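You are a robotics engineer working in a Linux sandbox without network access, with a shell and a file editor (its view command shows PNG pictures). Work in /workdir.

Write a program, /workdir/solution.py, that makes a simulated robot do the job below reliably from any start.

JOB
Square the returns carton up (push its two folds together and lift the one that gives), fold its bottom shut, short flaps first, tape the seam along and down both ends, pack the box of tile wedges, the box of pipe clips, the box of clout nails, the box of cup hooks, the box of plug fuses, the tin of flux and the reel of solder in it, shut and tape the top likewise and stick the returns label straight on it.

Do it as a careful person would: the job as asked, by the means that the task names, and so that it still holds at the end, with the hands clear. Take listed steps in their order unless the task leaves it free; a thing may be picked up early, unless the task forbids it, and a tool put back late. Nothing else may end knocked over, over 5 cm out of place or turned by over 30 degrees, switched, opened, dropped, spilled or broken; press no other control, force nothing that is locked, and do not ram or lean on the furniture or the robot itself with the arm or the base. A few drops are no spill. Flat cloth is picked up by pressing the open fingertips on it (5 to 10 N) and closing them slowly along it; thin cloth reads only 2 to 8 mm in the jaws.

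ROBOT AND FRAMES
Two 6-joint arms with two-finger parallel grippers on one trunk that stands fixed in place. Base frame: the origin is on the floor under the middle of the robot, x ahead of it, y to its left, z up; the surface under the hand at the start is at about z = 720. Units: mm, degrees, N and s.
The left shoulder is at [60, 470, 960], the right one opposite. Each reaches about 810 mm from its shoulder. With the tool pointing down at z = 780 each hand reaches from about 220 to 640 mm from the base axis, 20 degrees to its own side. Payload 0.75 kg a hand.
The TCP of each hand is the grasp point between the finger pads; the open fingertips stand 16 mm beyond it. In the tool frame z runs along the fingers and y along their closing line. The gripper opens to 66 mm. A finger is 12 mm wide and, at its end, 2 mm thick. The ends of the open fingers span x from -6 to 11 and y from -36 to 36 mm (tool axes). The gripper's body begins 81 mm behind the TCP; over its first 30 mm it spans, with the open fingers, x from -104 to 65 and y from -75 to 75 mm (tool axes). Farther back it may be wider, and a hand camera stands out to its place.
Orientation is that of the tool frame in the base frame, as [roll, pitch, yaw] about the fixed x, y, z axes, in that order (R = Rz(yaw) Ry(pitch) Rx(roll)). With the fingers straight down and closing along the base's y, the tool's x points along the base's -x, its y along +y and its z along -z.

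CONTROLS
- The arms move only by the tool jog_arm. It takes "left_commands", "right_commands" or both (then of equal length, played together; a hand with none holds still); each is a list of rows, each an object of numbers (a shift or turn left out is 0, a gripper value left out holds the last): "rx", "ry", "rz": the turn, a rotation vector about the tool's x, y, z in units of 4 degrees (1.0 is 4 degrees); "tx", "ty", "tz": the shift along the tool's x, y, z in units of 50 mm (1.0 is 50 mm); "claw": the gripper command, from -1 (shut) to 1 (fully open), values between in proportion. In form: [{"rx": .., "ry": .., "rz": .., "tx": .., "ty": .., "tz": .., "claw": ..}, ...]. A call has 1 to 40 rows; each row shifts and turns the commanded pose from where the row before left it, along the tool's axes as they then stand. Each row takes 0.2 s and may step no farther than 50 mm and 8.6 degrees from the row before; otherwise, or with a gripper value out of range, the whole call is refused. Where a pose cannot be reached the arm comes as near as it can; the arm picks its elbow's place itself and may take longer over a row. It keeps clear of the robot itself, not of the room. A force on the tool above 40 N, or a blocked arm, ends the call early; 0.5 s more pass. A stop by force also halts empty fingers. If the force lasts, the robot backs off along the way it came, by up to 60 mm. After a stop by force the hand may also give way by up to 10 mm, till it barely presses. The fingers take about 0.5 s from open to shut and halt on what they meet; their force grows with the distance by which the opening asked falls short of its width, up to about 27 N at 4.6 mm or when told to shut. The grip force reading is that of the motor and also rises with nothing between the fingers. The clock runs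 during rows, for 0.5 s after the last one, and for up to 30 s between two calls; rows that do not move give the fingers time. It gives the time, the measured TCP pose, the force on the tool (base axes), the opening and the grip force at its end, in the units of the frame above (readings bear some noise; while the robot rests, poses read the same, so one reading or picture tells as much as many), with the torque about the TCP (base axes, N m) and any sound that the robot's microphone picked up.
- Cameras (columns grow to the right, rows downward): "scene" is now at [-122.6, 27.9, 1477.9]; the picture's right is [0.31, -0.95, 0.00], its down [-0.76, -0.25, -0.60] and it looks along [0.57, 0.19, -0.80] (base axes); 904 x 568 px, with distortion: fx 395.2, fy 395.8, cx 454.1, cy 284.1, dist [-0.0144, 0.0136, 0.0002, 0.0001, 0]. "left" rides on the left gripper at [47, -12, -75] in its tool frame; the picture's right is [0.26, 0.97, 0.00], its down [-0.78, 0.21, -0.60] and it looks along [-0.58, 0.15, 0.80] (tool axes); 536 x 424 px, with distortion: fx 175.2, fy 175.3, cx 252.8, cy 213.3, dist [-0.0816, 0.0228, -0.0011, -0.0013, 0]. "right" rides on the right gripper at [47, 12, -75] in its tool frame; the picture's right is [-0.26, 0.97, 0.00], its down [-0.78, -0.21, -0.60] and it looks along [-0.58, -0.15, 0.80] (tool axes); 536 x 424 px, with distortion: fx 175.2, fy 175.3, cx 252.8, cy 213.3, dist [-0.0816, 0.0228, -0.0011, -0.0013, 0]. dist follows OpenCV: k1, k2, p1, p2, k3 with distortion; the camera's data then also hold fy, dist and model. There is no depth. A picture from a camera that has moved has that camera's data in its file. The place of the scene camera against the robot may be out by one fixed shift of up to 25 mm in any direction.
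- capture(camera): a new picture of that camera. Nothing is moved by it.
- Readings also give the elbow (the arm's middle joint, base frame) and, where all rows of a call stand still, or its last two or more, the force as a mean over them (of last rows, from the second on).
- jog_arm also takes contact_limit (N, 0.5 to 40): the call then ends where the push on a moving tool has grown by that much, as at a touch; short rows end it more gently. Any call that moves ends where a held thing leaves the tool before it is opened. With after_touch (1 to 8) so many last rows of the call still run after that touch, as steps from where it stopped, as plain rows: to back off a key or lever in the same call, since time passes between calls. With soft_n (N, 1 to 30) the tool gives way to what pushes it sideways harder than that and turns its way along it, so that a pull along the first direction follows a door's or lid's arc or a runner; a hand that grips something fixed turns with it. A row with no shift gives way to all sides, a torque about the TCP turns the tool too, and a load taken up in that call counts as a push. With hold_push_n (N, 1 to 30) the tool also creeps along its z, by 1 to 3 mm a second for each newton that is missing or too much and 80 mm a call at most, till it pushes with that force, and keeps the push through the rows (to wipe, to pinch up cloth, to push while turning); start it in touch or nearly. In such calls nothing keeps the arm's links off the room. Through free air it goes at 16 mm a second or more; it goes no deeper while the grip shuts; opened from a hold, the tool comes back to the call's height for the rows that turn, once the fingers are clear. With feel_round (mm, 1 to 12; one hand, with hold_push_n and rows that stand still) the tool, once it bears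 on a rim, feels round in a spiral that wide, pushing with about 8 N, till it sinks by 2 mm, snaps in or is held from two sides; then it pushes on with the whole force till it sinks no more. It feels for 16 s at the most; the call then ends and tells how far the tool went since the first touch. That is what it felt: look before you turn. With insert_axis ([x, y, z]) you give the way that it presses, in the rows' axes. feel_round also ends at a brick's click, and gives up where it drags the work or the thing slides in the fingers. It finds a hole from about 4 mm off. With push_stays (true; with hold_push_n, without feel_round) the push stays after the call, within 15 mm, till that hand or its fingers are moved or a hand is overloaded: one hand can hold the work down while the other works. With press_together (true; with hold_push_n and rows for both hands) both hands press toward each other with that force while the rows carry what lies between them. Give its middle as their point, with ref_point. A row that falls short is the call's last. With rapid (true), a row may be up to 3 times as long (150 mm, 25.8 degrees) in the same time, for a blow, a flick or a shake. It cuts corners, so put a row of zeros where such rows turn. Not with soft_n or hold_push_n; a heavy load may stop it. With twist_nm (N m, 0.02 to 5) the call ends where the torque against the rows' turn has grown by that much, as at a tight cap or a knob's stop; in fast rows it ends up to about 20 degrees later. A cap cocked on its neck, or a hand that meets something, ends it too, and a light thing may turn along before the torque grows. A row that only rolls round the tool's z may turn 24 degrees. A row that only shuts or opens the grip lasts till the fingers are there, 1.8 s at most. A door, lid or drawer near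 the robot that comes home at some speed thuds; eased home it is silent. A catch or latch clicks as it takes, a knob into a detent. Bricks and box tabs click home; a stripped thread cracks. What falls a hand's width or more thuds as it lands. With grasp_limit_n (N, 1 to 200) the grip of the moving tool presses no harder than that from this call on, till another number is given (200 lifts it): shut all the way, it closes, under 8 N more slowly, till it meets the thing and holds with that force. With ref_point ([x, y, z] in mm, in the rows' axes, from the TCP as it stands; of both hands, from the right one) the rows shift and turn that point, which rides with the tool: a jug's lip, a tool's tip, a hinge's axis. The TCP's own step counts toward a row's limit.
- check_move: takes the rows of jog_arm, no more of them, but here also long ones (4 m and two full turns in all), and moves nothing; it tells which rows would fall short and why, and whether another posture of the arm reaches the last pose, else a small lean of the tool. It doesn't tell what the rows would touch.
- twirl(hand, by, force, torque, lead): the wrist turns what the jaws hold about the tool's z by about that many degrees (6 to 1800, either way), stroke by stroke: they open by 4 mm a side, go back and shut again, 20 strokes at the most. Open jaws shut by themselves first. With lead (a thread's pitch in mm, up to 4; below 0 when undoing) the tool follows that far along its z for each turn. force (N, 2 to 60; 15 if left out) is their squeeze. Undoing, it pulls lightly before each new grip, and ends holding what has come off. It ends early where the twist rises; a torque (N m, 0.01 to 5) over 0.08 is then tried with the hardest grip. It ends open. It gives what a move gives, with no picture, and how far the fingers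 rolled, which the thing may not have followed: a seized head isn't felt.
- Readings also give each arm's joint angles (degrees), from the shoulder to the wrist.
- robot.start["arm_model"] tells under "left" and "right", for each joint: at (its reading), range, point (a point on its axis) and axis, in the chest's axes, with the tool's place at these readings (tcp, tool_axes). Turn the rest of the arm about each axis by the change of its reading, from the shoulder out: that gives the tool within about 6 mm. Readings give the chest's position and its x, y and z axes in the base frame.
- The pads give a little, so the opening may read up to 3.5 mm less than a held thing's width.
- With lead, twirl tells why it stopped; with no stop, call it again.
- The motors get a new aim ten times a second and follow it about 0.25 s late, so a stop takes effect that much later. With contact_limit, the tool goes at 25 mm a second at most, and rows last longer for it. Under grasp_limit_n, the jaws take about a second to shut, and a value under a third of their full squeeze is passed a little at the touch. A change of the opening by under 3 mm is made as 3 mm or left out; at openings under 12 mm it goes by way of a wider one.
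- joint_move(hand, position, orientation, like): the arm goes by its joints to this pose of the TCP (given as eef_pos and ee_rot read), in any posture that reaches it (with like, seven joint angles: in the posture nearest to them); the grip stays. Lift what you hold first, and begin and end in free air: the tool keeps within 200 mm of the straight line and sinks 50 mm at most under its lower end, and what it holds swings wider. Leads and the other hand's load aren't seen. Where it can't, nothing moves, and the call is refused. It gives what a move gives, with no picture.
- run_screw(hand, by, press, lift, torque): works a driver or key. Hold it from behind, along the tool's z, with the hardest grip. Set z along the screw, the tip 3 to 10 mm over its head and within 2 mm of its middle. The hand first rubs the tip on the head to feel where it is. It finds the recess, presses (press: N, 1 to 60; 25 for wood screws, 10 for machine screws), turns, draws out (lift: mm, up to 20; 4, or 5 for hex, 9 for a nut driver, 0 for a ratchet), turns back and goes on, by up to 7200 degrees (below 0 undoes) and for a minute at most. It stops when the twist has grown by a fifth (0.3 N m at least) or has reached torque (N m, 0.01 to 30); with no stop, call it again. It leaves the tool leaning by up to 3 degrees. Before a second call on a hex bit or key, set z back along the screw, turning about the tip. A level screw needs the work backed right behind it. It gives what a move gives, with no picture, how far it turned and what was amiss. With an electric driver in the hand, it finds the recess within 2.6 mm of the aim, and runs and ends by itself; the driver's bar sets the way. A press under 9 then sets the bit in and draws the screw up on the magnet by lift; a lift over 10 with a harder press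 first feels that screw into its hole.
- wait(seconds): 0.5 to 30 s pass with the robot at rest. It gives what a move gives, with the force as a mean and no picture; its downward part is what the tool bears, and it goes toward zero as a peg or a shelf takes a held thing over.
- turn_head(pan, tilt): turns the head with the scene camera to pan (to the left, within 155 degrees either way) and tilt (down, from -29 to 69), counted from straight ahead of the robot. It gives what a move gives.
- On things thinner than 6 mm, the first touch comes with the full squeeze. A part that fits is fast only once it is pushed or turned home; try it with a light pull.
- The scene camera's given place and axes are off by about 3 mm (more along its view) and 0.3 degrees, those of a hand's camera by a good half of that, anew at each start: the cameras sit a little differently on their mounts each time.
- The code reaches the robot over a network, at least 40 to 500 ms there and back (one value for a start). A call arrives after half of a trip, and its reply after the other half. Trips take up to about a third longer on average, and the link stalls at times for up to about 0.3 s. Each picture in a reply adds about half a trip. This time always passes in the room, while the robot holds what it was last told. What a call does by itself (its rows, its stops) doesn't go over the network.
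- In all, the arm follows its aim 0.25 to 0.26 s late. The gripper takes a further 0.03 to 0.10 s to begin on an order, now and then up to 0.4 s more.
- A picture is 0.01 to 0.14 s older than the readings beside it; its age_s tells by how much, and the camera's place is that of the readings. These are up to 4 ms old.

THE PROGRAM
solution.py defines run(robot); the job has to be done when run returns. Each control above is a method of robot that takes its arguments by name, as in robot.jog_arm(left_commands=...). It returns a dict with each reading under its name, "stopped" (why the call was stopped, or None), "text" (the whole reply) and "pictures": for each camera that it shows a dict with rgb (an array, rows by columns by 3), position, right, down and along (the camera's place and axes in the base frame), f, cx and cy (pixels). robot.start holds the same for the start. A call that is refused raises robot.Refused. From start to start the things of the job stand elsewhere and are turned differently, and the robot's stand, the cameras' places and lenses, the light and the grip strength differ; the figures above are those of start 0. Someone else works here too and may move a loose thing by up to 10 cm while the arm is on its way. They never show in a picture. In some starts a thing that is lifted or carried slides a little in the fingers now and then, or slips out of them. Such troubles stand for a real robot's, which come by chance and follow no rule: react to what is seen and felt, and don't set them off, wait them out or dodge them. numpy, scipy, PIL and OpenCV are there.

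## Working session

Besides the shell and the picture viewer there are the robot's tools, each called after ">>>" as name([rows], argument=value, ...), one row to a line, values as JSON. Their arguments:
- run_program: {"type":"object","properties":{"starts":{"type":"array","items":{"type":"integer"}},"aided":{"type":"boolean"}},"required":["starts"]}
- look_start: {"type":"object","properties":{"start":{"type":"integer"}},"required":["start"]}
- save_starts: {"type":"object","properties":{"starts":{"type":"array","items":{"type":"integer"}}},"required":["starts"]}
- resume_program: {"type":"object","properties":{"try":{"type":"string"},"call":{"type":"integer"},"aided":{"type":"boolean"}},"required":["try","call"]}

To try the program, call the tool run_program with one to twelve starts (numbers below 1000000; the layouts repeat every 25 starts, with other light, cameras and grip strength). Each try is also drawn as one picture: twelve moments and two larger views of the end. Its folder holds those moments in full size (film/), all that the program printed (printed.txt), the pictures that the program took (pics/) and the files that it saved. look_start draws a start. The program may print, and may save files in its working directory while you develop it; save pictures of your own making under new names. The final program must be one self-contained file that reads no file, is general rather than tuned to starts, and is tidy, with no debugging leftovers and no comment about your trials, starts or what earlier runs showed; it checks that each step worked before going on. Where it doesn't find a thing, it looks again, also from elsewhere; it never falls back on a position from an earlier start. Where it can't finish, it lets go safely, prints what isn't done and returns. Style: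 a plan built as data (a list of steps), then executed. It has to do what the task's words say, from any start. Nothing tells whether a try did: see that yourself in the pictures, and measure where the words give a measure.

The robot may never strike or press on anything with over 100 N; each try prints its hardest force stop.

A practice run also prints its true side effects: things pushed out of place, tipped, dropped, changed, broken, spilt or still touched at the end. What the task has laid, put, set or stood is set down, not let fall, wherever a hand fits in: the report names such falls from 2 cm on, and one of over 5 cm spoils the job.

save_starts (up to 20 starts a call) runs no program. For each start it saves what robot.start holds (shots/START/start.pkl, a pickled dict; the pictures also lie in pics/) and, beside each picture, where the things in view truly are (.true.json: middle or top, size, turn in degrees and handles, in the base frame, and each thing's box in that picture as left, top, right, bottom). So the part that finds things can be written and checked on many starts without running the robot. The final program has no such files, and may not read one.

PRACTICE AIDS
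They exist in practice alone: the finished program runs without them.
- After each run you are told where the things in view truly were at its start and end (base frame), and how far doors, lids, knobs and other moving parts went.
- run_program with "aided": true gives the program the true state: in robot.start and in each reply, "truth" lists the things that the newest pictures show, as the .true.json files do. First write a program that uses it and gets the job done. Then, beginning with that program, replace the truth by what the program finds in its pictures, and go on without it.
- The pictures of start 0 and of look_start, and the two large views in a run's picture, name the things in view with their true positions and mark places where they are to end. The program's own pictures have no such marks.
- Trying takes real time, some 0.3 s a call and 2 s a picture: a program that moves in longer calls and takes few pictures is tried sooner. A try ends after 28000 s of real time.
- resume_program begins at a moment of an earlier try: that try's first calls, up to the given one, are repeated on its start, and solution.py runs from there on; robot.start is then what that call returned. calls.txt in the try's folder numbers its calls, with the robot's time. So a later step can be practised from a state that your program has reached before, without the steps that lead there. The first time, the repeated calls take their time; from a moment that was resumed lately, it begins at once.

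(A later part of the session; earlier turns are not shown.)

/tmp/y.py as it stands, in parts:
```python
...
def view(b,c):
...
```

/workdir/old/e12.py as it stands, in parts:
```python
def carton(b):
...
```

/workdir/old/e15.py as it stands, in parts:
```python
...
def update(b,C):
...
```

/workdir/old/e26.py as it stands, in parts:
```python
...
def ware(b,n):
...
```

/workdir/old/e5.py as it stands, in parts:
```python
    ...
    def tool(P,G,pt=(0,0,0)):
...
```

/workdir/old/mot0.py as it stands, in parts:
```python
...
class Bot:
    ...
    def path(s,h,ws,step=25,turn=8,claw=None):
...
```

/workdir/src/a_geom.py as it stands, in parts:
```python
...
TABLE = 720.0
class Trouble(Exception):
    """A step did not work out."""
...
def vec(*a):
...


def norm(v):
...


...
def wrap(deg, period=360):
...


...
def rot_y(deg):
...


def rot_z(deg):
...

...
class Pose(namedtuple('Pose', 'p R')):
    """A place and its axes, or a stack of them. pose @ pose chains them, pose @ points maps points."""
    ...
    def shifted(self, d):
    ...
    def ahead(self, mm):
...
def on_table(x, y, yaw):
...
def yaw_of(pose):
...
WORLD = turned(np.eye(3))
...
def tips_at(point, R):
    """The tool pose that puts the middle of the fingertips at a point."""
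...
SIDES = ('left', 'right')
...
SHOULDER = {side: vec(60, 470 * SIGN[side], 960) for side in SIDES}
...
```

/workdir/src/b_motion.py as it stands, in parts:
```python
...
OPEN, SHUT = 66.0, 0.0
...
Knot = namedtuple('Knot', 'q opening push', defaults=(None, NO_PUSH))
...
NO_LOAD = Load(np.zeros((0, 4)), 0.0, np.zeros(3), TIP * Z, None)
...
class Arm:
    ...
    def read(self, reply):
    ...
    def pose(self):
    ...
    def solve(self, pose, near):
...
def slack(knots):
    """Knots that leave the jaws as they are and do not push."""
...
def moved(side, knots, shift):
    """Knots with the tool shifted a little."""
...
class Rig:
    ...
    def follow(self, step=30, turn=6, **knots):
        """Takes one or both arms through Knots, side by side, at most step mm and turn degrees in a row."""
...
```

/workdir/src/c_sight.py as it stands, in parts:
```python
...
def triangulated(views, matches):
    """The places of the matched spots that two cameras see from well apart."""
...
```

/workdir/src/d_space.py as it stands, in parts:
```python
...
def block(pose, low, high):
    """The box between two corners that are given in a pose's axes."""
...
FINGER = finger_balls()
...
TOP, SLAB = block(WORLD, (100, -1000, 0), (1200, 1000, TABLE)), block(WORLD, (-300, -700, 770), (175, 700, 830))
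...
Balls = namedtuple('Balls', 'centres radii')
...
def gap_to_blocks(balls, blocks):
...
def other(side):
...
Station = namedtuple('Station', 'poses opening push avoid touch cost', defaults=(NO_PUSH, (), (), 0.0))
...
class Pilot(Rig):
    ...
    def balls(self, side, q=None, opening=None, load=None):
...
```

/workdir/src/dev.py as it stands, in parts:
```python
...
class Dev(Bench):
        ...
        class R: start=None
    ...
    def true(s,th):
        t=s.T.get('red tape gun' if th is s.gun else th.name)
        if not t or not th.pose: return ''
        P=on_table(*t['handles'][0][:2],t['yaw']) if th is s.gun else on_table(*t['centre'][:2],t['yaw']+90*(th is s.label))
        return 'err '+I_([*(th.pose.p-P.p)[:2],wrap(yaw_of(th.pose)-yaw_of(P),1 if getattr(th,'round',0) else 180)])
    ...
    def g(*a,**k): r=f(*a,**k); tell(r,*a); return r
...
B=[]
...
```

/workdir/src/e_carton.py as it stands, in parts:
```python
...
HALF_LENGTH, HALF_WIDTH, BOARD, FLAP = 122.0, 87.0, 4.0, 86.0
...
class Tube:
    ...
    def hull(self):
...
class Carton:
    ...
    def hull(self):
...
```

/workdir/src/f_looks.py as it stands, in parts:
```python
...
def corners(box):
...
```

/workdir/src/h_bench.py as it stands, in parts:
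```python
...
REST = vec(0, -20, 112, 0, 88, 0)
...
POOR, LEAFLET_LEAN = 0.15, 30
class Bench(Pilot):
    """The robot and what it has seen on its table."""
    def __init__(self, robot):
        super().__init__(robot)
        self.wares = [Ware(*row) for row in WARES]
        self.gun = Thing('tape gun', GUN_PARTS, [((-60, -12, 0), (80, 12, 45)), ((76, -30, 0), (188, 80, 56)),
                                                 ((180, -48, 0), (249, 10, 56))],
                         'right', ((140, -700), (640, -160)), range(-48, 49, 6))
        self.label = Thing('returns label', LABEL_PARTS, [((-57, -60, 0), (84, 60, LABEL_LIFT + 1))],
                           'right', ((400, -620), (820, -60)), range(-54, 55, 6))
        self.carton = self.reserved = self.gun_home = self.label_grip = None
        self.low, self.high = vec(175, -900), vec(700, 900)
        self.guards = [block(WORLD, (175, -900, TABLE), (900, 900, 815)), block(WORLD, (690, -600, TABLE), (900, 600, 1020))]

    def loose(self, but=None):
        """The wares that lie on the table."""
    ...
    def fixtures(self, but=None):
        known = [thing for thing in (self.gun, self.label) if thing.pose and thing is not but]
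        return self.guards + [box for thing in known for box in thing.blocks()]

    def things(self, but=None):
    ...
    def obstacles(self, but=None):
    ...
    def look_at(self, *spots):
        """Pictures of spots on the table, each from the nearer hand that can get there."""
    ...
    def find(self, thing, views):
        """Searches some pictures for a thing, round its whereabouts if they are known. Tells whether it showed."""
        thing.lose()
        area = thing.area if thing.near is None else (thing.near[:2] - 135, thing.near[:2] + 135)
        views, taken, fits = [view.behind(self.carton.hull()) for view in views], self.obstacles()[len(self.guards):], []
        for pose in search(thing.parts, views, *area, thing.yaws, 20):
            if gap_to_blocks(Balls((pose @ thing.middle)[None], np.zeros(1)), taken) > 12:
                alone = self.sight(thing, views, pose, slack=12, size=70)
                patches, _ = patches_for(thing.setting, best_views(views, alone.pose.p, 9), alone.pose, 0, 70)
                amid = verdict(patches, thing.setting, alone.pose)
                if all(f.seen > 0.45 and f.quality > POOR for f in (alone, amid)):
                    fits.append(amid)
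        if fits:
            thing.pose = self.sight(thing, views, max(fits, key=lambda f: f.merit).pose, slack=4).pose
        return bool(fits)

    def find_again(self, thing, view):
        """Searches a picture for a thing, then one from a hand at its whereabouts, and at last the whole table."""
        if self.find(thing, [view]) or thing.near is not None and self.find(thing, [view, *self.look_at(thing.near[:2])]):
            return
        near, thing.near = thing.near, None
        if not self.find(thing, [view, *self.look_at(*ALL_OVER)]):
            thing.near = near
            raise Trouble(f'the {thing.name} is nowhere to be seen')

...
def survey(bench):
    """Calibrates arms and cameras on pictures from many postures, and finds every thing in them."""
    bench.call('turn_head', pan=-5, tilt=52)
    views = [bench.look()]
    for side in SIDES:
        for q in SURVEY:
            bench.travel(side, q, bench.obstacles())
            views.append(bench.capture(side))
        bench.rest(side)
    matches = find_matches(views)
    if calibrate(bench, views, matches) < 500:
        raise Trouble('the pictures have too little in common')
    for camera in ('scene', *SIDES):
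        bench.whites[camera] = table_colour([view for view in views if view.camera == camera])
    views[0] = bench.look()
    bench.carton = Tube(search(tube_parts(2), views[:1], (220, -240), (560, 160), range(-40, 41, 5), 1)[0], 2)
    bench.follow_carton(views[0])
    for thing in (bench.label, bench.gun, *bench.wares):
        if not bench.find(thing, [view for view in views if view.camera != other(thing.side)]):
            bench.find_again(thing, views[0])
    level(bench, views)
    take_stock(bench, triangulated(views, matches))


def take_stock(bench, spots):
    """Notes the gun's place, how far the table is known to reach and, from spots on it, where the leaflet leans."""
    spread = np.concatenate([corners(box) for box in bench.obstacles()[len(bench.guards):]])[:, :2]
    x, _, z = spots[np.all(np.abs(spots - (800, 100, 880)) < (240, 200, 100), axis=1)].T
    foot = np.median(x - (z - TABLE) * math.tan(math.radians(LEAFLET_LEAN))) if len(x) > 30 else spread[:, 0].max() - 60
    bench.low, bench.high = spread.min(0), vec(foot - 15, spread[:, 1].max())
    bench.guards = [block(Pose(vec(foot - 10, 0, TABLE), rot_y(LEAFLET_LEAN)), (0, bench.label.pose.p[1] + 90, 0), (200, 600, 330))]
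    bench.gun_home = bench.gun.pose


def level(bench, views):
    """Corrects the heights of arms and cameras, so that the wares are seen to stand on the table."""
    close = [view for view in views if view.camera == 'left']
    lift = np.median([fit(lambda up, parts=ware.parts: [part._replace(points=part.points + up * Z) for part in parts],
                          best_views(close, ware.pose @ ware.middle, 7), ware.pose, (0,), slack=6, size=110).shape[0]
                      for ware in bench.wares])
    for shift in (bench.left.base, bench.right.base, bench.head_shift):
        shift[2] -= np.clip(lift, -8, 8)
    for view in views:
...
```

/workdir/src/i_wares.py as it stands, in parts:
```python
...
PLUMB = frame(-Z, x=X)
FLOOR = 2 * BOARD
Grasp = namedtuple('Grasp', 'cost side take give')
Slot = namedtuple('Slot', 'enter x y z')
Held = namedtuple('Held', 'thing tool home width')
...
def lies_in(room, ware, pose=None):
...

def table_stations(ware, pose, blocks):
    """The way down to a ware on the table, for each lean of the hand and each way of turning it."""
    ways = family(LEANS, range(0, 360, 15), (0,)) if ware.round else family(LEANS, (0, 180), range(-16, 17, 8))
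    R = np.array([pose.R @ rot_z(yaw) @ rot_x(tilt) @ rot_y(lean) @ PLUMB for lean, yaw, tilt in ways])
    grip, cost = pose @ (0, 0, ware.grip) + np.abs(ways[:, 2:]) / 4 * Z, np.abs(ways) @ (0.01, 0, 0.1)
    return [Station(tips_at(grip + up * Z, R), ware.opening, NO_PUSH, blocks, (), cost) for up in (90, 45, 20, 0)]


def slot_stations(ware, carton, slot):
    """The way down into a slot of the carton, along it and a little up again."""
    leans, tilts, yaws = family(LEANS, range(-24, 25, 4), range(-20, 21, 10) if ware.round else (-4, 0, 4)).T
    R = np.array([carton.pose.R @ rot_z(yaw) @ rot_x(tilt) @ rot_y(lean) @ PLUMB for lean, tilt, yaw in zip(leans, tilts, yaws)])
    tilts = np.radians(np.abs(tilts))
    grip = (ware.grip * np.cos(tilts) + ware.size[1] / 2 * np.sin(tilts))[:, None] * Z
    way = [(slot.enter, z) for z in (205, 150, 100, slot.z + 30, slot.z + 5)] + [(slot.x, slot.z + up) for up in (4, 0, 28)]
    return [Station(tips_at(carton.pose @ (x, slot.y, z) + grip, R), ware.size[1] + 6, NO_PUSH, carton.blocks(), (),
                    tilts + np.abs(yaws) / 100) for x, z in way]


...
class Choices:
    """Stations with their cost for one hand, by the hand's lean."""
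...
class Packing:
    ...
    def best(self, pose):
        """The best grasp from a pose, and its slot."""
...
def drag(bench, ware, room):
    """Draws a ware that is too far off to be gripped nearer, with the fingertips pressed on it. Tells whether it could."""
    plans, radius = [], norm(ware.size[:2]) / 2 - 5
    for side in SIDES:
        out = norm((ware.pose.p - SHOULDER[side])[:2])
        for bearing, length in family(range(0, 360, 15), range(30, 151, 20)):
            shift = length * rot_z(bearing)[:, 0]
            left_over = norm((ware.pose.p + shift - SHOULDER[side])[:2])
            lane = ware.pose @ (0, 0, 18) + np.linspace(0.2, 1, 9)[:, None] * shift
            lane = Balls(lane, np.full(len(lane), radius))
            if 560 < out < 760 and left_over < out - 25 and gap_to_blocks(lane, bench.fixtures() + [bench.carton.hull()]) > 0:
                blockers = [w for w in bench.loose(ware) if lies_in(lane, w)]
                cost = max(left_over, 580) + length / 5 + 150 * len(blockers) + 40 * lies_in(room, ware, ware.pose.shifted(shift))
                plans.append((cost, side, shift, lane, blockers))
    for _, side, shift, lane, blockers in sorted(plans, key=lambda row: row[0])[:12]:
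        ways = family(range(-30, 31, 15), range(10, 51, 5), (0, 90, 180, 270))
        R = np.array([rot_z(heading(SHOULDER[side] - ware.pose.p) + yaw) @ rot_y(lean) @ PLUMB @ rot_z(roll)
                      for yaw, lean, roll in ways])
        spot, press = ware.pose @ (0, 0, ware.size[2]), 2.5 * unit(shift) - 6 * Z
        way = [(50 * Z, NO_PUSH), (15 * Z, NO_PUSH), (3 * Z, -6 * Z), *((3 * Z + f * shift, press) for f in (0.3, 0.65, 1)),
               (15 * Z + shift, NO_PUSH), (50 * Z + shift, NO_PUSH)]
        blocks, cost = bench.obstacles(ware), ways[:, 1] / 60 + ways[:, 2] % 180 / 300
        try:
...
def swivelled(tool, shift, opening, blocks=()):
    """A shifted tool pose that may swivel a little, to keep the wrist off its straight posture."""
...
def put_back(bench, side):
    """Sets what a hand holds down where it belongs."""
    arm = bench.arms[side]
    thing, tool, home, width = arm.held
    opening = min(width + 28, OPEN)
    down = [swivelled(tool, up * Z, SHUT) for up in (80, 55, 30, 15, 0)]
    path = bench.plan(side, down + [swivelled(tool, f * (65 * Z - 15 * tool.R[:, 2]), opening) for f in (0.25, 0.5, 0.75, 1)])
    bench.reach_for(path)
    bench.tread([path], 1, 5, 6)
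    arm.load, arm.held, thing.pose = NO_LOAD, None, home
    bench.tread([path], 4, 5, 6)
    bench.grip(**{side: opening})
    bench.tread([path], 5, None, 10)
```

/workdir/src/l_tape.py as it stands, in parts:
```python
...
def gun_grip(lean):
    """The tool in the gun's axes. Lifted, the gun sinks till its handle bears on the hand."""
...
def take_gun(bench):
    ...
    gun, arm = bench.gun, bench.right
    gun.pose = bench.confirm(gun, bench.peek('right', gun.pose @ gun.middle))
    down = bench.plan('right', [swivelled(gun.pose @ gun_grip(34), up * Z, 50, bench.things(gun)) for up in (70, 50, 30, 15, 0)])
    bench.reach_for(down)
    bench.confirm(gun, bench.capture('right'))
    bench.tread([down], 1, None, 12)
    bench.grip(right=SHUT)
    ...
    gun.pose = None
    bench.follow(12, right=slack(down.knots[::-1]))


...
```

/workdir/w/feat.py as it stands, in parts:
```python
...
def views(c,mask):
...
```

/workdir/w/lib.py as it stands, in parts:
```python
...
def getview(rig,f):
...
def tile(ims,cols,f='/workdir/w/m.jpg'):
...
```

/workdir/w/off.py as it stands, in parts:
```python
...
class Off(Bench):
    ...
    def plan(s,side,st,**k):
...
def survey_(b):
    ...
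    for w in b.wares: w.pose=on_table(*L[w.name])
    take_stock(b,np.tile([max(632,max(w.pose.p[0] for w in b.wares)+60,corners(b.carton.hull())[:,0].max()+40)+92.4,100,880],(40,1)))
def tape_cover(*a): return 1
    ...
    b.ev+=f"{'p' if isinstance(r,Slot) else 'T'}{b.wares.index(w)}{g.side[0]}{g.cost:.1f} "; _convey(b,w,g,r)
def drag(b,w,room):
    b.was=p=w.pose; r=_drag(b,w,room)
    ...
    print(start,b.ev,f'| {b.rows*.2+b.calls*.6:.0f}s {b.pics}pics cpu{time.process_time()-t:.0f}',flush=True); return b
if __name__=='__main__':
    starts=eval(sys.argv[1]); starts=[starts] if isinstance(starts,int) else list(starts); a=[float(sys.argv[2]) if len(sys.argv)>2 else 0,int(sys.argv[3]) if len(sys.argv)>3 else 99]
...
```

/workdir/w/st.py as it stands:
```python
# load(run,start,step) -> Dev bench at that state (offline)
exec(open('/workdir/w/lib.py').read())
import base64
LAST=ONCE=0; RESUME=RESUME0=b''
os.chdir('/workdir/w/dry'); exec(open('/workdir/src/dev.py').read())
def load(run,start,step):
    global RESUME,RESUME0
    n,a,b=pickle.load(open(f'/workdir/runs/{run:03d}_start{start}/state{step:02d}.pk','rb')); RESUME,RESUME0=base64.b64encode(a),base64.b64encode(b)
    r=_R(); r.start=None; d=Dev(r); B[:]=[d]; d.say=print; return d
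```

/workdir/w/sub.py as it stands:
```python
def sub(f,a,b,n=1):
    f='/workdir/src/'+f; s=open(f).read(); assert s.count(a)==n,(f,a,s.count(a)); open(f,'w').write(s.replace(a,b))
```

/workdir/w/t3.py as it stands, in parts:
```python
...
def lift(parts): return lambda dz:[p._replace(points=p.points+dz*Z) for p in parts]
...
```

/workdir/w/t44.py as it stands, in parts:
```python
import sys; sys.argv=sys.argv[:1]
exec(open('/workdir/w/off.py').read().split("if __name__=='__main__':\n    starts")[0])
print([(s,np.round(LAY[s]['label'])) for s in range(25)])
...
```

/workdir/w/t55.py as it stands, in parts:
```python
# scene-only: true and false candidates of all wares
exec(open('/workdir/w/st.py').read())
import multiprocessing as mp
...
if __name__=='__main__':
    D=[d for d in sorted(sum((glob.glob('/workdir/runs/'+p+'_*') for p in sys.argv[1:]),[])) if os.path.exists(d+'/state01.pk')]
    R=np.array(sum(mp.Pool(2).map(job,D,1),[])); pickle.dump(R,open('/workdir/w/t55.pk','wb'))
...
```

```bash
cd /workdir; cat > /tmp/e.py <<'E'
exec(open('/workdir/w/sub.py').read())
sub('h_bench.py',"""        self.guards = [block(WORLD, (175, -900, TABLE), (900, 900, 815)), block(WORLD, (690, -600, TABLE), (900, 600, 1020))]
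""","""        self.unexplored = [block(WORLD, (175, -900, TABLE), (900, 900, 815)), block(WORLD, (690, -600, TABLE), (900, 600, 1020))]
        self.leaflet = []
""")
sub('h_bench.py',"        return self.guards + [box","        return self.unexplored + self.leaflet + [box")
sub('h_bench.py',"self.obstacles()[len(self.guards):], []","self.obstacles()[len(self.unexplored):], []")
sub('h_bench.py',"                if all(f.seen > 0.45 and f.quality > POOR for f in (alone, amid)):","                if amid.merit > 0.55 and all(f.seen > 0.45 and f.quality > POOR for f in (alone, amid)):")
sub('h_bench.py','''        """Searches a picture for a thing, then one from a hand at its whereabouts, and at last the whole table."""
        if self.find(thing, [view]) or thing.near is not None and self.find(thing, [view, *self.look_at(thing.near[:2])]):
            return
''','''        """Searches a picture for a thing and makes sure of it with a hand's camera. At last it searches the whole table."""
        spot = thing.pose @ thing.middle if self.find(thing, [view]) else thing.near
        if spot is not None and self.find(thing, [view, *self.look_at(spot[:2])]):
            return
''')
sub('h_bench.py','''    for thing in (bench.label, bench.gun, *bench.wares):
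        if not bench.find(thing, [view for view in views if view.camera != other(thing.side)]):
            bench.find_again(thing, views[0])
    level(bench, views)
    take_stock(bench, triangulated(views, matches))


def take_stock(bench, spots):
    """Notes the gun's place, how far the table is known to reach and, from spots on it, where the leaflet leans."""
    spread = np.concatenate([corners(box) for box in bench.obstacles()[len(bench.guards):]])[:, :2]
    x, _, z = spots[np.all(np.abs(spots - (800, 100, 880)) < (240, 200, 100), axis=1)].T
    foot = np.median(x - (z - TABLE) * math.tan(math.radians(LEAFLET_LEAN))) if len(x) > 30 else spread[:, 0].max() - 60
    bench.low, bench.high = spread.min(0), vec(foot - 15, spread[:, 1].max())
    bench.guards = [block(Pose(vec(foot - 10, 0, TABLE), rot_y(LEAFLET_LEAN)), (0, bench.label.pose.p[1] + 90, 0), (200, 600, 330))]
    bench.gun_home = bench.gun.pose
''','''    for thing in (bench.label, bench.gun, *bench.wares):
        if not bench.find(thing, views):
            bench.find_again(thing, views[0])
        if thing is bench.label:
            note_leaflet(bench, triangulated(views, matches))
    level(bench, views)
    take_stock(bench)


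def note_leaflet(bench, spots):
    """The leaflet leans at the back, left of the label. Spots on its face tell where."""
    x, _, z = spots[np.all(np.abs(spots - (800, 100, 880)) < (240, 200, 100), axis=1)].T
    if len(x) < 30:
        raise Trouble('the back of the table does not show')
    foot = np.median(x - (z - TABLE) * math.tan(math.radians(LEAFLET_LEAN)))
    face = Pose(vec(foot - 10, 0, TABLE), rot_y(LEAFLET_LEAN))
    bench.leaflet, bench.high = [block(face, (0, bench.label.pose.p[1] + 90, 0), (200, 600, 330))], vec(foot - 15, 900)


def take_stock(bench):
    """Notes the gun's place, and how far the things show the table to reach."""
    bench.unexplored, bench.gun_home = [], bench.gun.pose
    spread = np.concatenate([corners(box) for box in bench.obstacles()[len(bench.leaflet):]])[:, :2]
    bench.low, bench.high[1] = spread.min(0), spread[:, 1].max()
''')
sub('i_wares.py','''def table_stations(ware, pose, blocks):''','''def tips_on(ware, point, R):
    """Tool poses with the fingertips on a point of a ware's axis.

    On a round ware leaning fingers go on beyond it, to meet its rim at the widest; else it would slip out ahead."""
    beyond = ware.round * (ware.size[2] - 5 - ware.grip)
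    return tips_at(point + beyond * (Z - R[..., 2] / R[..., 2:, 2]), R)


def table_stations(ware, pose, blocks):''')
sub('i_wares.py',"Station(tips_at(grip + up * Z, R), ware.opening","Station(tips_on(ware, grip + up * Z, R), ware.opening")
sub('i_wares.py',"Station(tips_at(carton.pose @ (x, slot.y, z) + grip, R), ware.size[1] + 6","Station(tips_on(ware, carton.pose @ (x, slot.y, z) + grip, R), ware.size[1] + 6")
sub('i_wares.py','''    plans, radius = [], norm(ware.size[:2]) / 2 - 5
''','''    plans, radius, fixed = [], norm(ware.size[:2]) / 2 - 5, bench.fixtures() + [bench.carton.hull()]
    tightest = min(gap_to_blocks(Balls(ware.pose @ [(0, 0, 18)], vec(radius)), fixed), 0)
''')
sub('i_wares.py',"gap_to_blocks(lane, bench.fixtures() + [bench.carton.hull()]) > 0:","gap_to_blocks(lane, fixed) > tightest:")
E
python3 /tmp/e.py; grep -n "guards" src/*.py w/off.py w/lay.py; python3 - <<'E'
s=open('/workdir/w/off.py').read()
s=s.replace("take_stock(b,np.tile(","note_leaflet(b,np.tile(").replace("+92.4,100,880],(40,1)))","+92.4,100,880],(40,1))); take_stock(b)")
open('/workdir/w/off.py','w').write(s)
E
cat > w/t56.py <<'E'
# the finding part of the survey on logged pictures
exec(open('/workdir/w/st.py').read())
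import multiprocessing as mp,time
def tp(T,n):
    t=T[n]; return on_table(*t['handles'][0][:2],t['yaw']) if 'gun' in n else on_table(*t['centre'][:2],t['yaw']+90*n.startswith('returns'))
def job(d):
    run,start=int(d.split('/')[-1][:3]),int(d.split('start')[-1]); b=load(run,start,1); b.say=lambda *a:0
    fs=sorted(glob.glob(d+'/c*.pkl')); k=[i for i,f in enumerate(fs) if 'scene' in f][1]
    b.own=1; V=[getview(b,f) for f in fs[:k+1]]; views=[V[-1]]+V[1:-1]; T={}
    for v in V[::-1]: T.update(v.truth)
    if hasattr(b,'guards'): b.leaflet=b.guards[:run>90]
    b.unexplored=[]; o=[]; t=time.process_time()
    for th in (b.label,b.gun,*b.wares): th.pose=th.near=None
    for th in (b.label,b.gun,*b.wares):
        n='red tape gun' if th is b.gun else th.name; ok=Bench.find(b,th,views)
        o.append('%d/%.2f'%(norm(th.pose.p-tp(T,n).p) if n in T else -1,b.lastfit.quality) if ok else 'MISS')
    return d[-11:]+' '+' '.join(o)+' %.0fs'%(time.process_time()-t)
if __name__=='__main__':
    D=[d for d in sorted(sum((glob.glob('/workdir/runs/'+p+'_*') for p in sys.argv[1:]),[])) if os.path.exists(d+'/state01.pk')]
    for l in mp.Pool(2).imap(job,D): print(l)
E
export OMP_NUM_THREADS=1 OPENBLAS_NUM_THREADS=1; time python3 w/t56.py 095 085
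```

```text
85_start100 2/0.62 2/0.55 2/0.41 0/0.67 1/0.65 2/0.52 0/0.62 1/0.74 1/0.83 24s
85_start103 2/0.75 0/0.58 0/0.53 0/0.65 2/0.65 0/0.67 1/0.68 0/0.74 1/0.87 25s
85_start104 6/0.72 4/0.61 3/0.65 5/0.66 4/0.68 4/0.57 3/0.67 4/0.79 3/0.71 23s
85_start105 1/0.70 2/0.62 1/0.64 1/0.63 1/0.76 1/0.67 2/0.75 1/0.76 0/0.93 25s
85_start107 3/0.69 4/0.62 3/0.67 5/0.62 4/0.73 5/0.63 3/0.71 4/0.73 5/0.84 24s
85_start110 5/0.70 4/0.38 5/0.72 7/0.65 8/0.51 8/0.71 6/0.50 9/0.68 3/0.87 24s
85_start114 2/0.65 1/0.58 2/0.63 3/0.33 3/0.71 2/0.64 2/0.71 2/0.74 2/0.76 21s
85_start116 6/0.73 8/0.57 2/0.69 MISS 2/0.74 1/0.67 4/0.66 2/0.76 2/0.86 23s
85_start119 1/0.68 1/0.61 4/0.55 2/0.51 3/0.67 3/0.54 3/0.69 3/0.57 3/0.63 23s
85_start121 10/0.69 6/0.54 8/0.64 4/0.67 6/0.60 5/0.42 10/0.68 9/0.77 7/0.95 24s
85_start124 2/0.70 3/0.61 1/0.54 2/0.52 2/0.76 3/0.51 3/0.49 2/0.74 2/0.90 22s
95_start126 4/0.56 5/0.58 3/0.64 2/0.61 2/0.70 1/0.72 2/0.74 2/0.67 2/0.93 19s
95_start128 2/0.69 0/0.61 2/0.57 1/0.62 3/0.68 1/0.70 3/0.72 2/0.77 2/0.87 19s
95_start135 3/0.70 3/0.51 5/0.70 6/0.60 7/0.45 6/0.65 5/0.52 7/0.68 1/0.85 21s
95_start136 4/0.64 2/0.57 0/0.65 3/0.55 1/0.67 MISS 2/0.73 1/0.77 MISS 24s
95_start137 3/0.65 3/0.55 3/0.67 2/0.50 2/0.66 2/0.73 1/0.66 2/0.76 3/0.74 23s
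95_start138 2/0.68 0/0.45 3/0.65 3/0.66 4/0.65 3/0.65 4/0.75 3/0.61 2/0.81 27s
95_start140 10/0.64 10/0.62 7/0.62 7/0.65 7/0.72 7/0.70 8/0.71 8/0.69 9/0.79 28s
95_start141 2/0.67 7/0.57 1/0.68 MISS 1/0.72 0/0.66 2/0.68 1/0.76 1/0.86 26s
95_start142 5/0.72 6/0.66 7/0.63 5/0.59 5/0.67 5/0.59 5/0.64 5/0.74 5/0.77 25s
95_start143 7/0.67 6/0.44 5/0.34 4/0.64 5/0.39 4/0.78 6/0.75 6/0.62 4/0.86 28s
95_start144 4/0.71 2/0.60 4/0.54 1/0.51 1/0.65 2/0.51 2/0.68 2/0.65 3/0.79 22s
95_start145 3/0.61 4/0.60 3/0.73 4/0.61 5/0.72 3/0.49 4/0.71 4/0.73 3/0.86 26s
real	4m48.278s
user	8m41.391s
sys	0m26.424s
```

```bash
cd /workdir; export OMP_NUM_THREADS=1 OPENBLAS_NUM_THREADS=1; python3 w/off.py "range(25)" 5 2>&1 | cut -c1-150 | grep -v "^$" | sed 's/| .*//' ; w/b.sh 20 0
```

```text
0 T4l3.7 K(30,3,-11) p0l3.1 p1l3.4 p2l2.3 p3l2.8 p4l2.5 p5l1.9 p6l2.5 drawr1.1 L-38 !17:2.8  
1 T2r3.1 T5l1.9 K(4,76,0) !3:2.5 p0l4.3 p1l4.5 p2r2.1 p3l2.4 p4l3.1 p5l2.1 p6l2.4 drawr1.1 L-38 !17:2.8  
2 T4l1.8 K(-3,14,12) !3:3.0 p0l2.7 p1l4.4 p2l2.4 p3l2.8 p4l2.5 p5l1.9 p6l2.4 drawr1.1 L-38 !17:2.8  
3 T0l2.1 T1l1.9 T5r3.7 K(14,42,-10) !3:2.6 p0l2.6 p1l3.3 p2l2.1 p3l2.8 p4l3.0 p5r2.0 p6l2.5 drawr1.1 L-30 !17:2.5  
4 T0l1.7 T1l2.9 T2l2.2 T4l4.4 K(-19,10,-2) p0l2.4 p1l3.0 p2l2.0 p3l2.6 p4l2.5 p5l2.0 p6l2.4 drawr1.1 L-38 !17:2.8  
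5 T1l2.1 T4l2.2 !3:2.7 D0 p0l3.5 p1l3.1 p2l2.3 p3l2.6 p4l2.5 p5l1.9 p6l2.5 drawr1.1 L-30  
6 T5l1.6 K(13,-1,-6) p0l4.7 p1l3.6 p2l2.1 p3l2.5 p4l2.8 p5l1.8 p6l2.3 drawr1.1 L-30  
7 T1l2.0 T4r3.4 !3:2.7 p0l3.0 p1l3.1 p2l2.5 p3l4.1 p4r3.0 p5l3.2 p6l2.2 drawr1.1 L-38 !17:2.6  
9 K(0,4,4) p0l3.0 p1l4.2 p2l2.7 p3l2.7 p4l2.9 p5l2.7 p6l2.3 drawr1.1 L-30  
8 T5l2.4 T6r2.5 !3:2.8 p0l3.0 p1l3.4 p2l2.4 p3l2.8 p4r3.1 p5l2.0 p6r2.1 drawr1.1 L-38 !17:2.7  
11 p0l3.1 p1l4.1 p2l3.9 p3l2.6 p4l3.0 p5l2.0 p6l2.4 drawr1.1 L-29 !17:2.5  
10 T1l2.0 T6r2.3 p0l3.2 p1l2.9 p2l2.3 p3l2.5 T4l3.2 p4l2.5 p5l2.0 p6r2.0 drawr1.1 L-29  
12 T1l1.8 T3l1.9 p0l3.2 p1l3.0 p2l2.2 p3l2.2 D4 p4l3.1 p5l2.0 p6l2.6 drawl1.3 L-38 !17:2.8  
13 T0l1.8 !3:3.4 p0l2.5 p1l3.3 p2l2.9 p3l3.2 p4l2.9 p5l2.0 p6r3.3 drawr1.1 L-38 !17:2.8  
14 T1l3.9 T2l1.8 T6l3.2 K(16,3,-2) p0l3.3 p1l2.8 p2l2.0 p3l2.6 p4l2.6 p5l1.9 p6l2.3 drawr1.1 L-38 !17:2.8  
15 T1l2.6 T4l2.4 K(1,-3,-1) !3:3.0 p0l3.0 p1l2.7 p2l2.1 p3l2.6 p4l2.9 p5l2.7 p6r3.4 drawl1.4 L-38 !17:2.6  
16 T0l1.9 D4 !3:3.4 p0l2.4 p1l3.1 p2l2.4 p3l2.4 p4l2.9 p5l2.1 p6l2.6 drawl1.3 L-38 !17:2.6  
17 T2l2.0 p0l2.9 p1l3.3 p2l2.0 p3l2.9 p4l3.6 p5l2.1 p6l3.0 drawr1.1 L-38 !17:2.8  
19 T3l2.3 T4l2.2 FAIL[1 clear the working room: a ware cannot be moved out of the way] 
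18 T5l3.5 !3:3.2 p0l2.8 p1l3.7 p2l2.0 p3l2.3 p4l2.9 p5l1.8 p6l2.1 drawl1.3 L-38 !17:2.7  
20 K(12,-1,-1) p0l3.0 p1l3.3 p2l2.0 p3l2.6 p4l3.0 p5l2.1 p6l2.9 drawr1.1 L-38 !17:2.8  
21 T6l1.7 K(32,42,-9) p0l2.9 p1l3.8 p2l2.6 p3l2.8 p4l3.4 p5l2.1 p6l2.3 drawr1.1 L-38 !17:2.6  
22 T1l2.1 p0l4.5 p1l3.3 p2l2.0 p3l2.9 p4l2.9 p5l1.9 p6l2.6 drawr1.1 L-38 !17:2.6  
23 T2l1.5 K(-4,50,0) p0l3.1 p1l4.1 p2l1.8 p3l2.7 p4l3.0 p5l1.9 p6l3.5 drawr1.1 L-38 !17:2.8  
24 T0l3.8 T1l3.7 D2 T2r3.8 K(-33,75,12) !6:3.7 p0l2.6 p1l3.4 p2r2.0 p3l3.3 p4l4.2 p5l2.3 p6l2.3 drawr1.1 L-38 !17:3.8  
```

```bash
cd /workdir; cat > w/t57.py <<'E'
import sys; sys.argv=['',]
exec(open('/workdir/w/off.py').read().split("if __name__")[0])
for s in range(25):
    b=Off(Fake); b.start=s; survey_(b); o=[]
    for k,w in enumerate(b.wares):
        c=[Choices(b,side,table_stations(w,w.pose,b.fixtures())).best.min() for side in SIDES]
        if min(c)>1.8: o.append(f'{k}:({w.pose.p[0]:.0f},{w.pose.p[1]:.0f},{wrap(yaw_of(w.pose),180):.0f}) {c[0]:.1f}/{c[1]:.1f}')
    print(s,*o,end=' | ')
E
python3 w/t57.py
```

```text
Traceback (most recent call last):
  File "/workdir/w/t57.py", line 2, in <module>
    exec(open('/workdir/w/off.py').read().split("if __name__")[0])
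    ~~~~^^^^^^^^^^^^^^^^^^^^^^^^^^^^^^^^^^^^^^^^^^^^^^^^^^^^^^^^^^
  File "<string>", line 3
    exec(open('/workdir/w/lay.py').read().split("
                                                ^
SyntaxError: unterminated string literal (detected at line 3)
```

```bash
cd /workdir; sed -i "s/.split(\"if __name__\")\[0\])/.rsplit(\"if __name__\",1)[0])/" w/t57.py; python3 w/t57.py
```

```text
0 | 1 0:(618,193,79) 2.5/inf | 2 | 3 | 4 1:(242,204,-85) 2.2/4.5 4:(609,60,-5) 1.9/inf | 5 0:(615,43,51) inf/inf | 6 0:(584,88,26) 2.6/inf | 7 3:(244,295,-54) 1.9/inf | 8 | 9 | 10 | 11 | 12 4:(665,193,44) inf/inf | 13 | 14 1:(238,181,-79) 2.5/3.3 | 15 | 16 4:(669,128,16) inf/inf | 17 4:(615,91,-62) 2.0/inf | 18 | 19 1:(220,203,88) inf/inf | 20 | 21 | 22 0:(628,104,7) 2.0/inf | 23 | 24 1:(235,214,81) 2.7/inf 4:(569,111,76) 2.4/inf | 
```

```bash
cd /workdir; cat > /tmp/e.py <<'E'
exec(open('/workdir/w/sub.py').read())
s=open('/workdir/src/i_wares.py').read()
a=s.index('def drag('); b=s.index("    for _, side, shift, lane, blockers in sorted(plans")
s=s[:a]+'''def awkwardness(side, point):
    """How far a spot of the table lies beyond a hand's easy reach, or too close to the robot's slab."""
    return max(norm((point - SHOULDER[side])[:2]) - 540, 0) + 2 * max(270 - point[0], 0)


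def drag(bench, ware, room):
    """Draws a ware to where it is easier to grip, with the fingertips pressed on it. Tells whether it could."""
    plans, radius, fixed = [], norm(ware.size[:2]) / 2 - 5, bench.fixtures() + [bench.carton.hull()]
    tightest = min(gap_to_blocks(Balls(ware.pose @ [(0, 0, 18)], vec(radius)), fixed), 0)
    for side, bearing, length in itertools.product(SIDES, range(0, 360, 15), range(30, 151, 20)):
        shift = length * rot_z(bearing)[:, 0]
        end = ware.pose.shifted(shift)
        before, after = (awkwardness(side, pose.p) for pose in (ware.pose, end))
        lane = Balls(ware.pose @ (0, 0, 18) + np.linspace(0.2, 1, 9)[:, None] * shift, np.full(9, radius))
        on_top = np.all(end.p[:2] > bench.low + 25) and end.p[1] < bench.high[1] - 25
        if after + 25 < before < 220 and on_top and gap_to_blocks(lane, fixed) > tightest:
            blockers = [w for w in bench.loose(ware) if lies_in(lane, w)]
            cost = max(after, 40) + length / 5 + 150 * len(blockers) + 40 * lies_in(room, ware, end)
            plans.append((cost, side, shift, lane, blockers))
'''+s[b:]
open('/workdir/src/i_wares.py','w').write(s)
E
python3 /tmp/e.py; export OMP_NUM_THREADS=1 OPENBLAS_NUM_THREADS=1; python3 w/off.py "[19,5,12,16,24,4,14,1]" 5 2>&1 | cut -c1-150 | sed 's/| .*//' ; w/b.sh 20 0
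```

```text
19 T3l2.3 T4l2.2 D1 K(71,70,-16) FAIL[6 tape the bottom: the right hand finds no room at [ 290. -419.  817.]] 
5 T1l2.1 T4l2.2 !3:2.7 D0 p0l3.5 p1l3.1 p2l2.3 p3l2.6 p4l2.5 p5l1.9 p6l2.5 drawr1.1 L-30  
12 T1l1.8 T3l1.9 p0l3.2 p1l3.0 p2l2.2 p3l2.2 D4 p4l3.1 p5l2.0 p6l2.6 drawl1.3 L-38 !17:2.8  
16 T0l1.9 D4 !3:3.4 p0l2.4 p1l3.1 p2l2.4 p3l2.4 p4l2.9 p5l2.1 p6l2.6 drawl1.3 L-38 !17:2.6  
24 T0l3.8 T1l3.7 D2 T2r3.8 K(-33,75,12) !6:3.7 p0l2.6 p1l3.4 p2r2.0 p3l3.3 p4l4.2 p5l2.3 p6l2.3 drawr1.1 L-38 !17:3.8  
4 T0l1.7 T1l2.9 T2l2.2 T4l4.4 K(-19,10,-2) p0l2.4 p1l3.0 p2l2.0 p3l2.6 p4l2.5 p5l2.0 p6l2.4 drawr1.1 L-38 !17:2.8  
14 T1l3.9 T2l1.8 T6l3.2 K(16,3,-2) p0l3.3 p1l2.8 p2l2.0 p3l2.6 p4l2.6 p5l1.9 p6l2.3 drawr1.1 L-38 !17:2.8  
1 T2r3.1 T5l1.9 K(4,76,0) !3:2.5 p0l4.3 p1l4.5 p2r2.1 p3l2.4 p4l3.1 p5l2.1 p6l2.4 drawr1.1 L-38 !17:2.8  
```

```bash
cd /workdir; cat > /tmp/e.py <<'E'
exec(open('/workdir/w/sub.py').read())
sub('i_wares.py',"    down = [swivelled(tool, up * Z, SHUT) for up in (80, 55, 30, 15, 0)]\n","    down = [swivelled(tool, up * RISE, SHUT) for up in (80, 55, 30, 15, 0)]\n")
sub('i_wares.py',"FLOOR = 2 * BOARD\n","FLOOR = 2 * BOARD\nRISE = Z + 0.35 * X  # up from the table, and clear of the robot's slab\n")
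sub('l_tape.py',"""    down = bench.plan('right', [swivelled(gun.pose @ gun_grip(34), up * Z, 50, bench.things(gun)) for up in (70, 50, 30, 15, 0)])
""","""    heights = (70, 50, 30, 15, 0)
    down = bench.plan('right', [swivelled(gun.pose @ gun_grip(34), up * Z, 50, bench.things(gun)) for up in heights])
""")
sub('l_tape.py',"""    bench.follow(12, right=slack(down.knots[::-1]))
""","""    lift = [moved('right', [Knot(knot.q)], up * (RISE - Z))[0] for knot, up in zip(down.knots, heights)]
    bench.follow(12, right=lift[::-1])
""")
E
python3 /tmp/e.py; export OMP_NUM_THREADS=1 OPENBLAS_NUM_THREADS=1; python3 w/off.py "range(25)" 7 2>&1 | cut -c1-170 | sed 's/| .*//' | grep "FAIL\|^19\|Error\|NODRAW"; w/b.sh 20 0; python3 - <<'E'
import pickle
L=pickle.load(open('/workdir/w/layouts.pk','rb'))
print(sorted((round(L[s]['gun'][0]),round(L[s]['gun'][1]),round(L[s]['gun'][2]),s) for s in range(25))[:8])
E
```

```text
19 T3l2.3 T4l2.2 D1 K(78,73,-16) FAIL[6 tape the bottom: the right hand finds no room at [ 290. -419.  817.]] 
[(250, -430, 15, 19), (256, -525, 3, 24), (293, -517, -9, 8), (294, -479, 8, 14), (305, -460, 5, 20), (326, -553, 6, 7), (326, -452, 7, 11), (327, -462, 11, 6)]
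```

```bash
cd /workdir; python3 w/off.py 19 7 6 2>&1 | grep -A1 'File "/workdir/src' | grep -v "^--" | cut -c1-170 | tail -8; python3 - <<'E'
import sys; sys.argv=['']
exec(open('/workdir/w/off.py').read().rsplit("if __name__",1)[0])
for s in (19,24,8,14,20):
    b=Off(Fake); b.start=s; survey_(b); g=b.gun; o=[]
    for up in (70,50,30,15,0):
        P=(g.pose@gun_grip(34)).shifted(up*Z); q=b.right.solve(P,REST); B=b.balls('right',q,50); gg=gap_to_blocks(Balls(B.centres[:,None],B.radii[:,None]),[SLAB]); i=gg.argmin(); o.append('%.0f(%d:%s)'%(gg[i],i-2*len(FINGER),B.centres[i].round()))
    print(s,*o)
E
```

```text
  File "/workdir/src/l_tape.py", line 119, in tape
    put_back(bench, 'right')
  File "/workdir/src/i_wares.py", line 309, in put_back
    path = bench.plan(side, down + [swivelled(tool, f * (65 * Z - 15 * tool.R[:, 2]), opening) for f in (0.25, 0.5, 0.75, 1)])
  File "/workdir/src/d_space.py", line 208, in plan
    total, trail = self.costs(side, stations, want, turn, stay, load or self.arms[side].load, partners)
  File "/workdir/src/d_space.py", line 192, in costs
    raise OutOfReach(f'the {side} hand finds no room at {station.poses.p[0].round()}')
19 26(145:[ 205. -420.  843.]) 17(144:[ 198. -422.  833.]) 16(144:[ 198. -422.  813.]) 16(144:[ 198. -422.  798.]) 16(144:[ 198. -422.  783.])
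24 33(144:[ 207. -506.  853.]) 25(144:[ 207. -506.  833.]) 25(144:[ 207. -506.  813.]) 25(144:[ 207. -506.  798.]) 24(147:[ 218. -527.  873.])
8 64(138:[ 242. -530.  853.]) 60(138:[ 242. -530.  833.]) 60(138:[ 242. -530.  813.]) 60(138:[ 242. -530.  798.]) 55(147:[ 255. -511.  873.])
14 65(144:[ 243. -464.  853.]) 61(144:[ 243. -464.  833.]) 61(144:[ 243. -464.  813.]) 61(144:[ 243. -464.  798.]) 55(147:[ 256. -484.  873.])
20 77(144:[ 255. -443.  853.]) 73(144:[ 255. -443.  833.]) 73(144:[ 255. -443.  813.]) 72(147:[ 267. -463.  888.]) 65(147:[ 267. -463.  873.])
```

```bash
cd /workdir; cat > /tmp/e.py <<'E'
exec(open('/workdir/w/sub.py').read())
sub('i_wares.py',"""    path = bench.plan(side, down + [swivelled(tool, f * (65 * Z - 15 * tool.R[:, 2]), opening) for f in (0.25, 0.5, 0.75, 1)])
""","""    away = [swivelled(tool, f * (65 * Z - 15 * tool.R[:, 2]), opening) for f in (0.25, 0.5, 0.75, 1)]
    path = bench.plan(side, down + away, load=NO_LOAD)
""")
E
python3 /tmp/e.py; export OMP_NUM_THREADS=1 OPENBLAS_NUM_THREADS=1; python3 w/off.py "[19,24]" 7 2>&1 | cut -c1-170 ; w/b.sh 20 0
```

```text
24 T0l3.8 T1l3.7 D2 T2r3.8 K(-35,80,13) p0l2.6 p1l3.3 p2r2.0 p3l3.3 p4l4.2 p5l2.3 p6l2.3 drawr1.1 L-38 !17:2.8  | 878s 69pics cpu16
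19 T3l2.3 T4l2.2 D1 K(78,73,-16) p0l2.7 T5l1.7 p1l4.7 p2l2.4 p3l2.7 p4l2.6 p5l1.9 p6l3.1 drawr1.1 L-38 !17:2.8  | 857s 69pics cpu18
```

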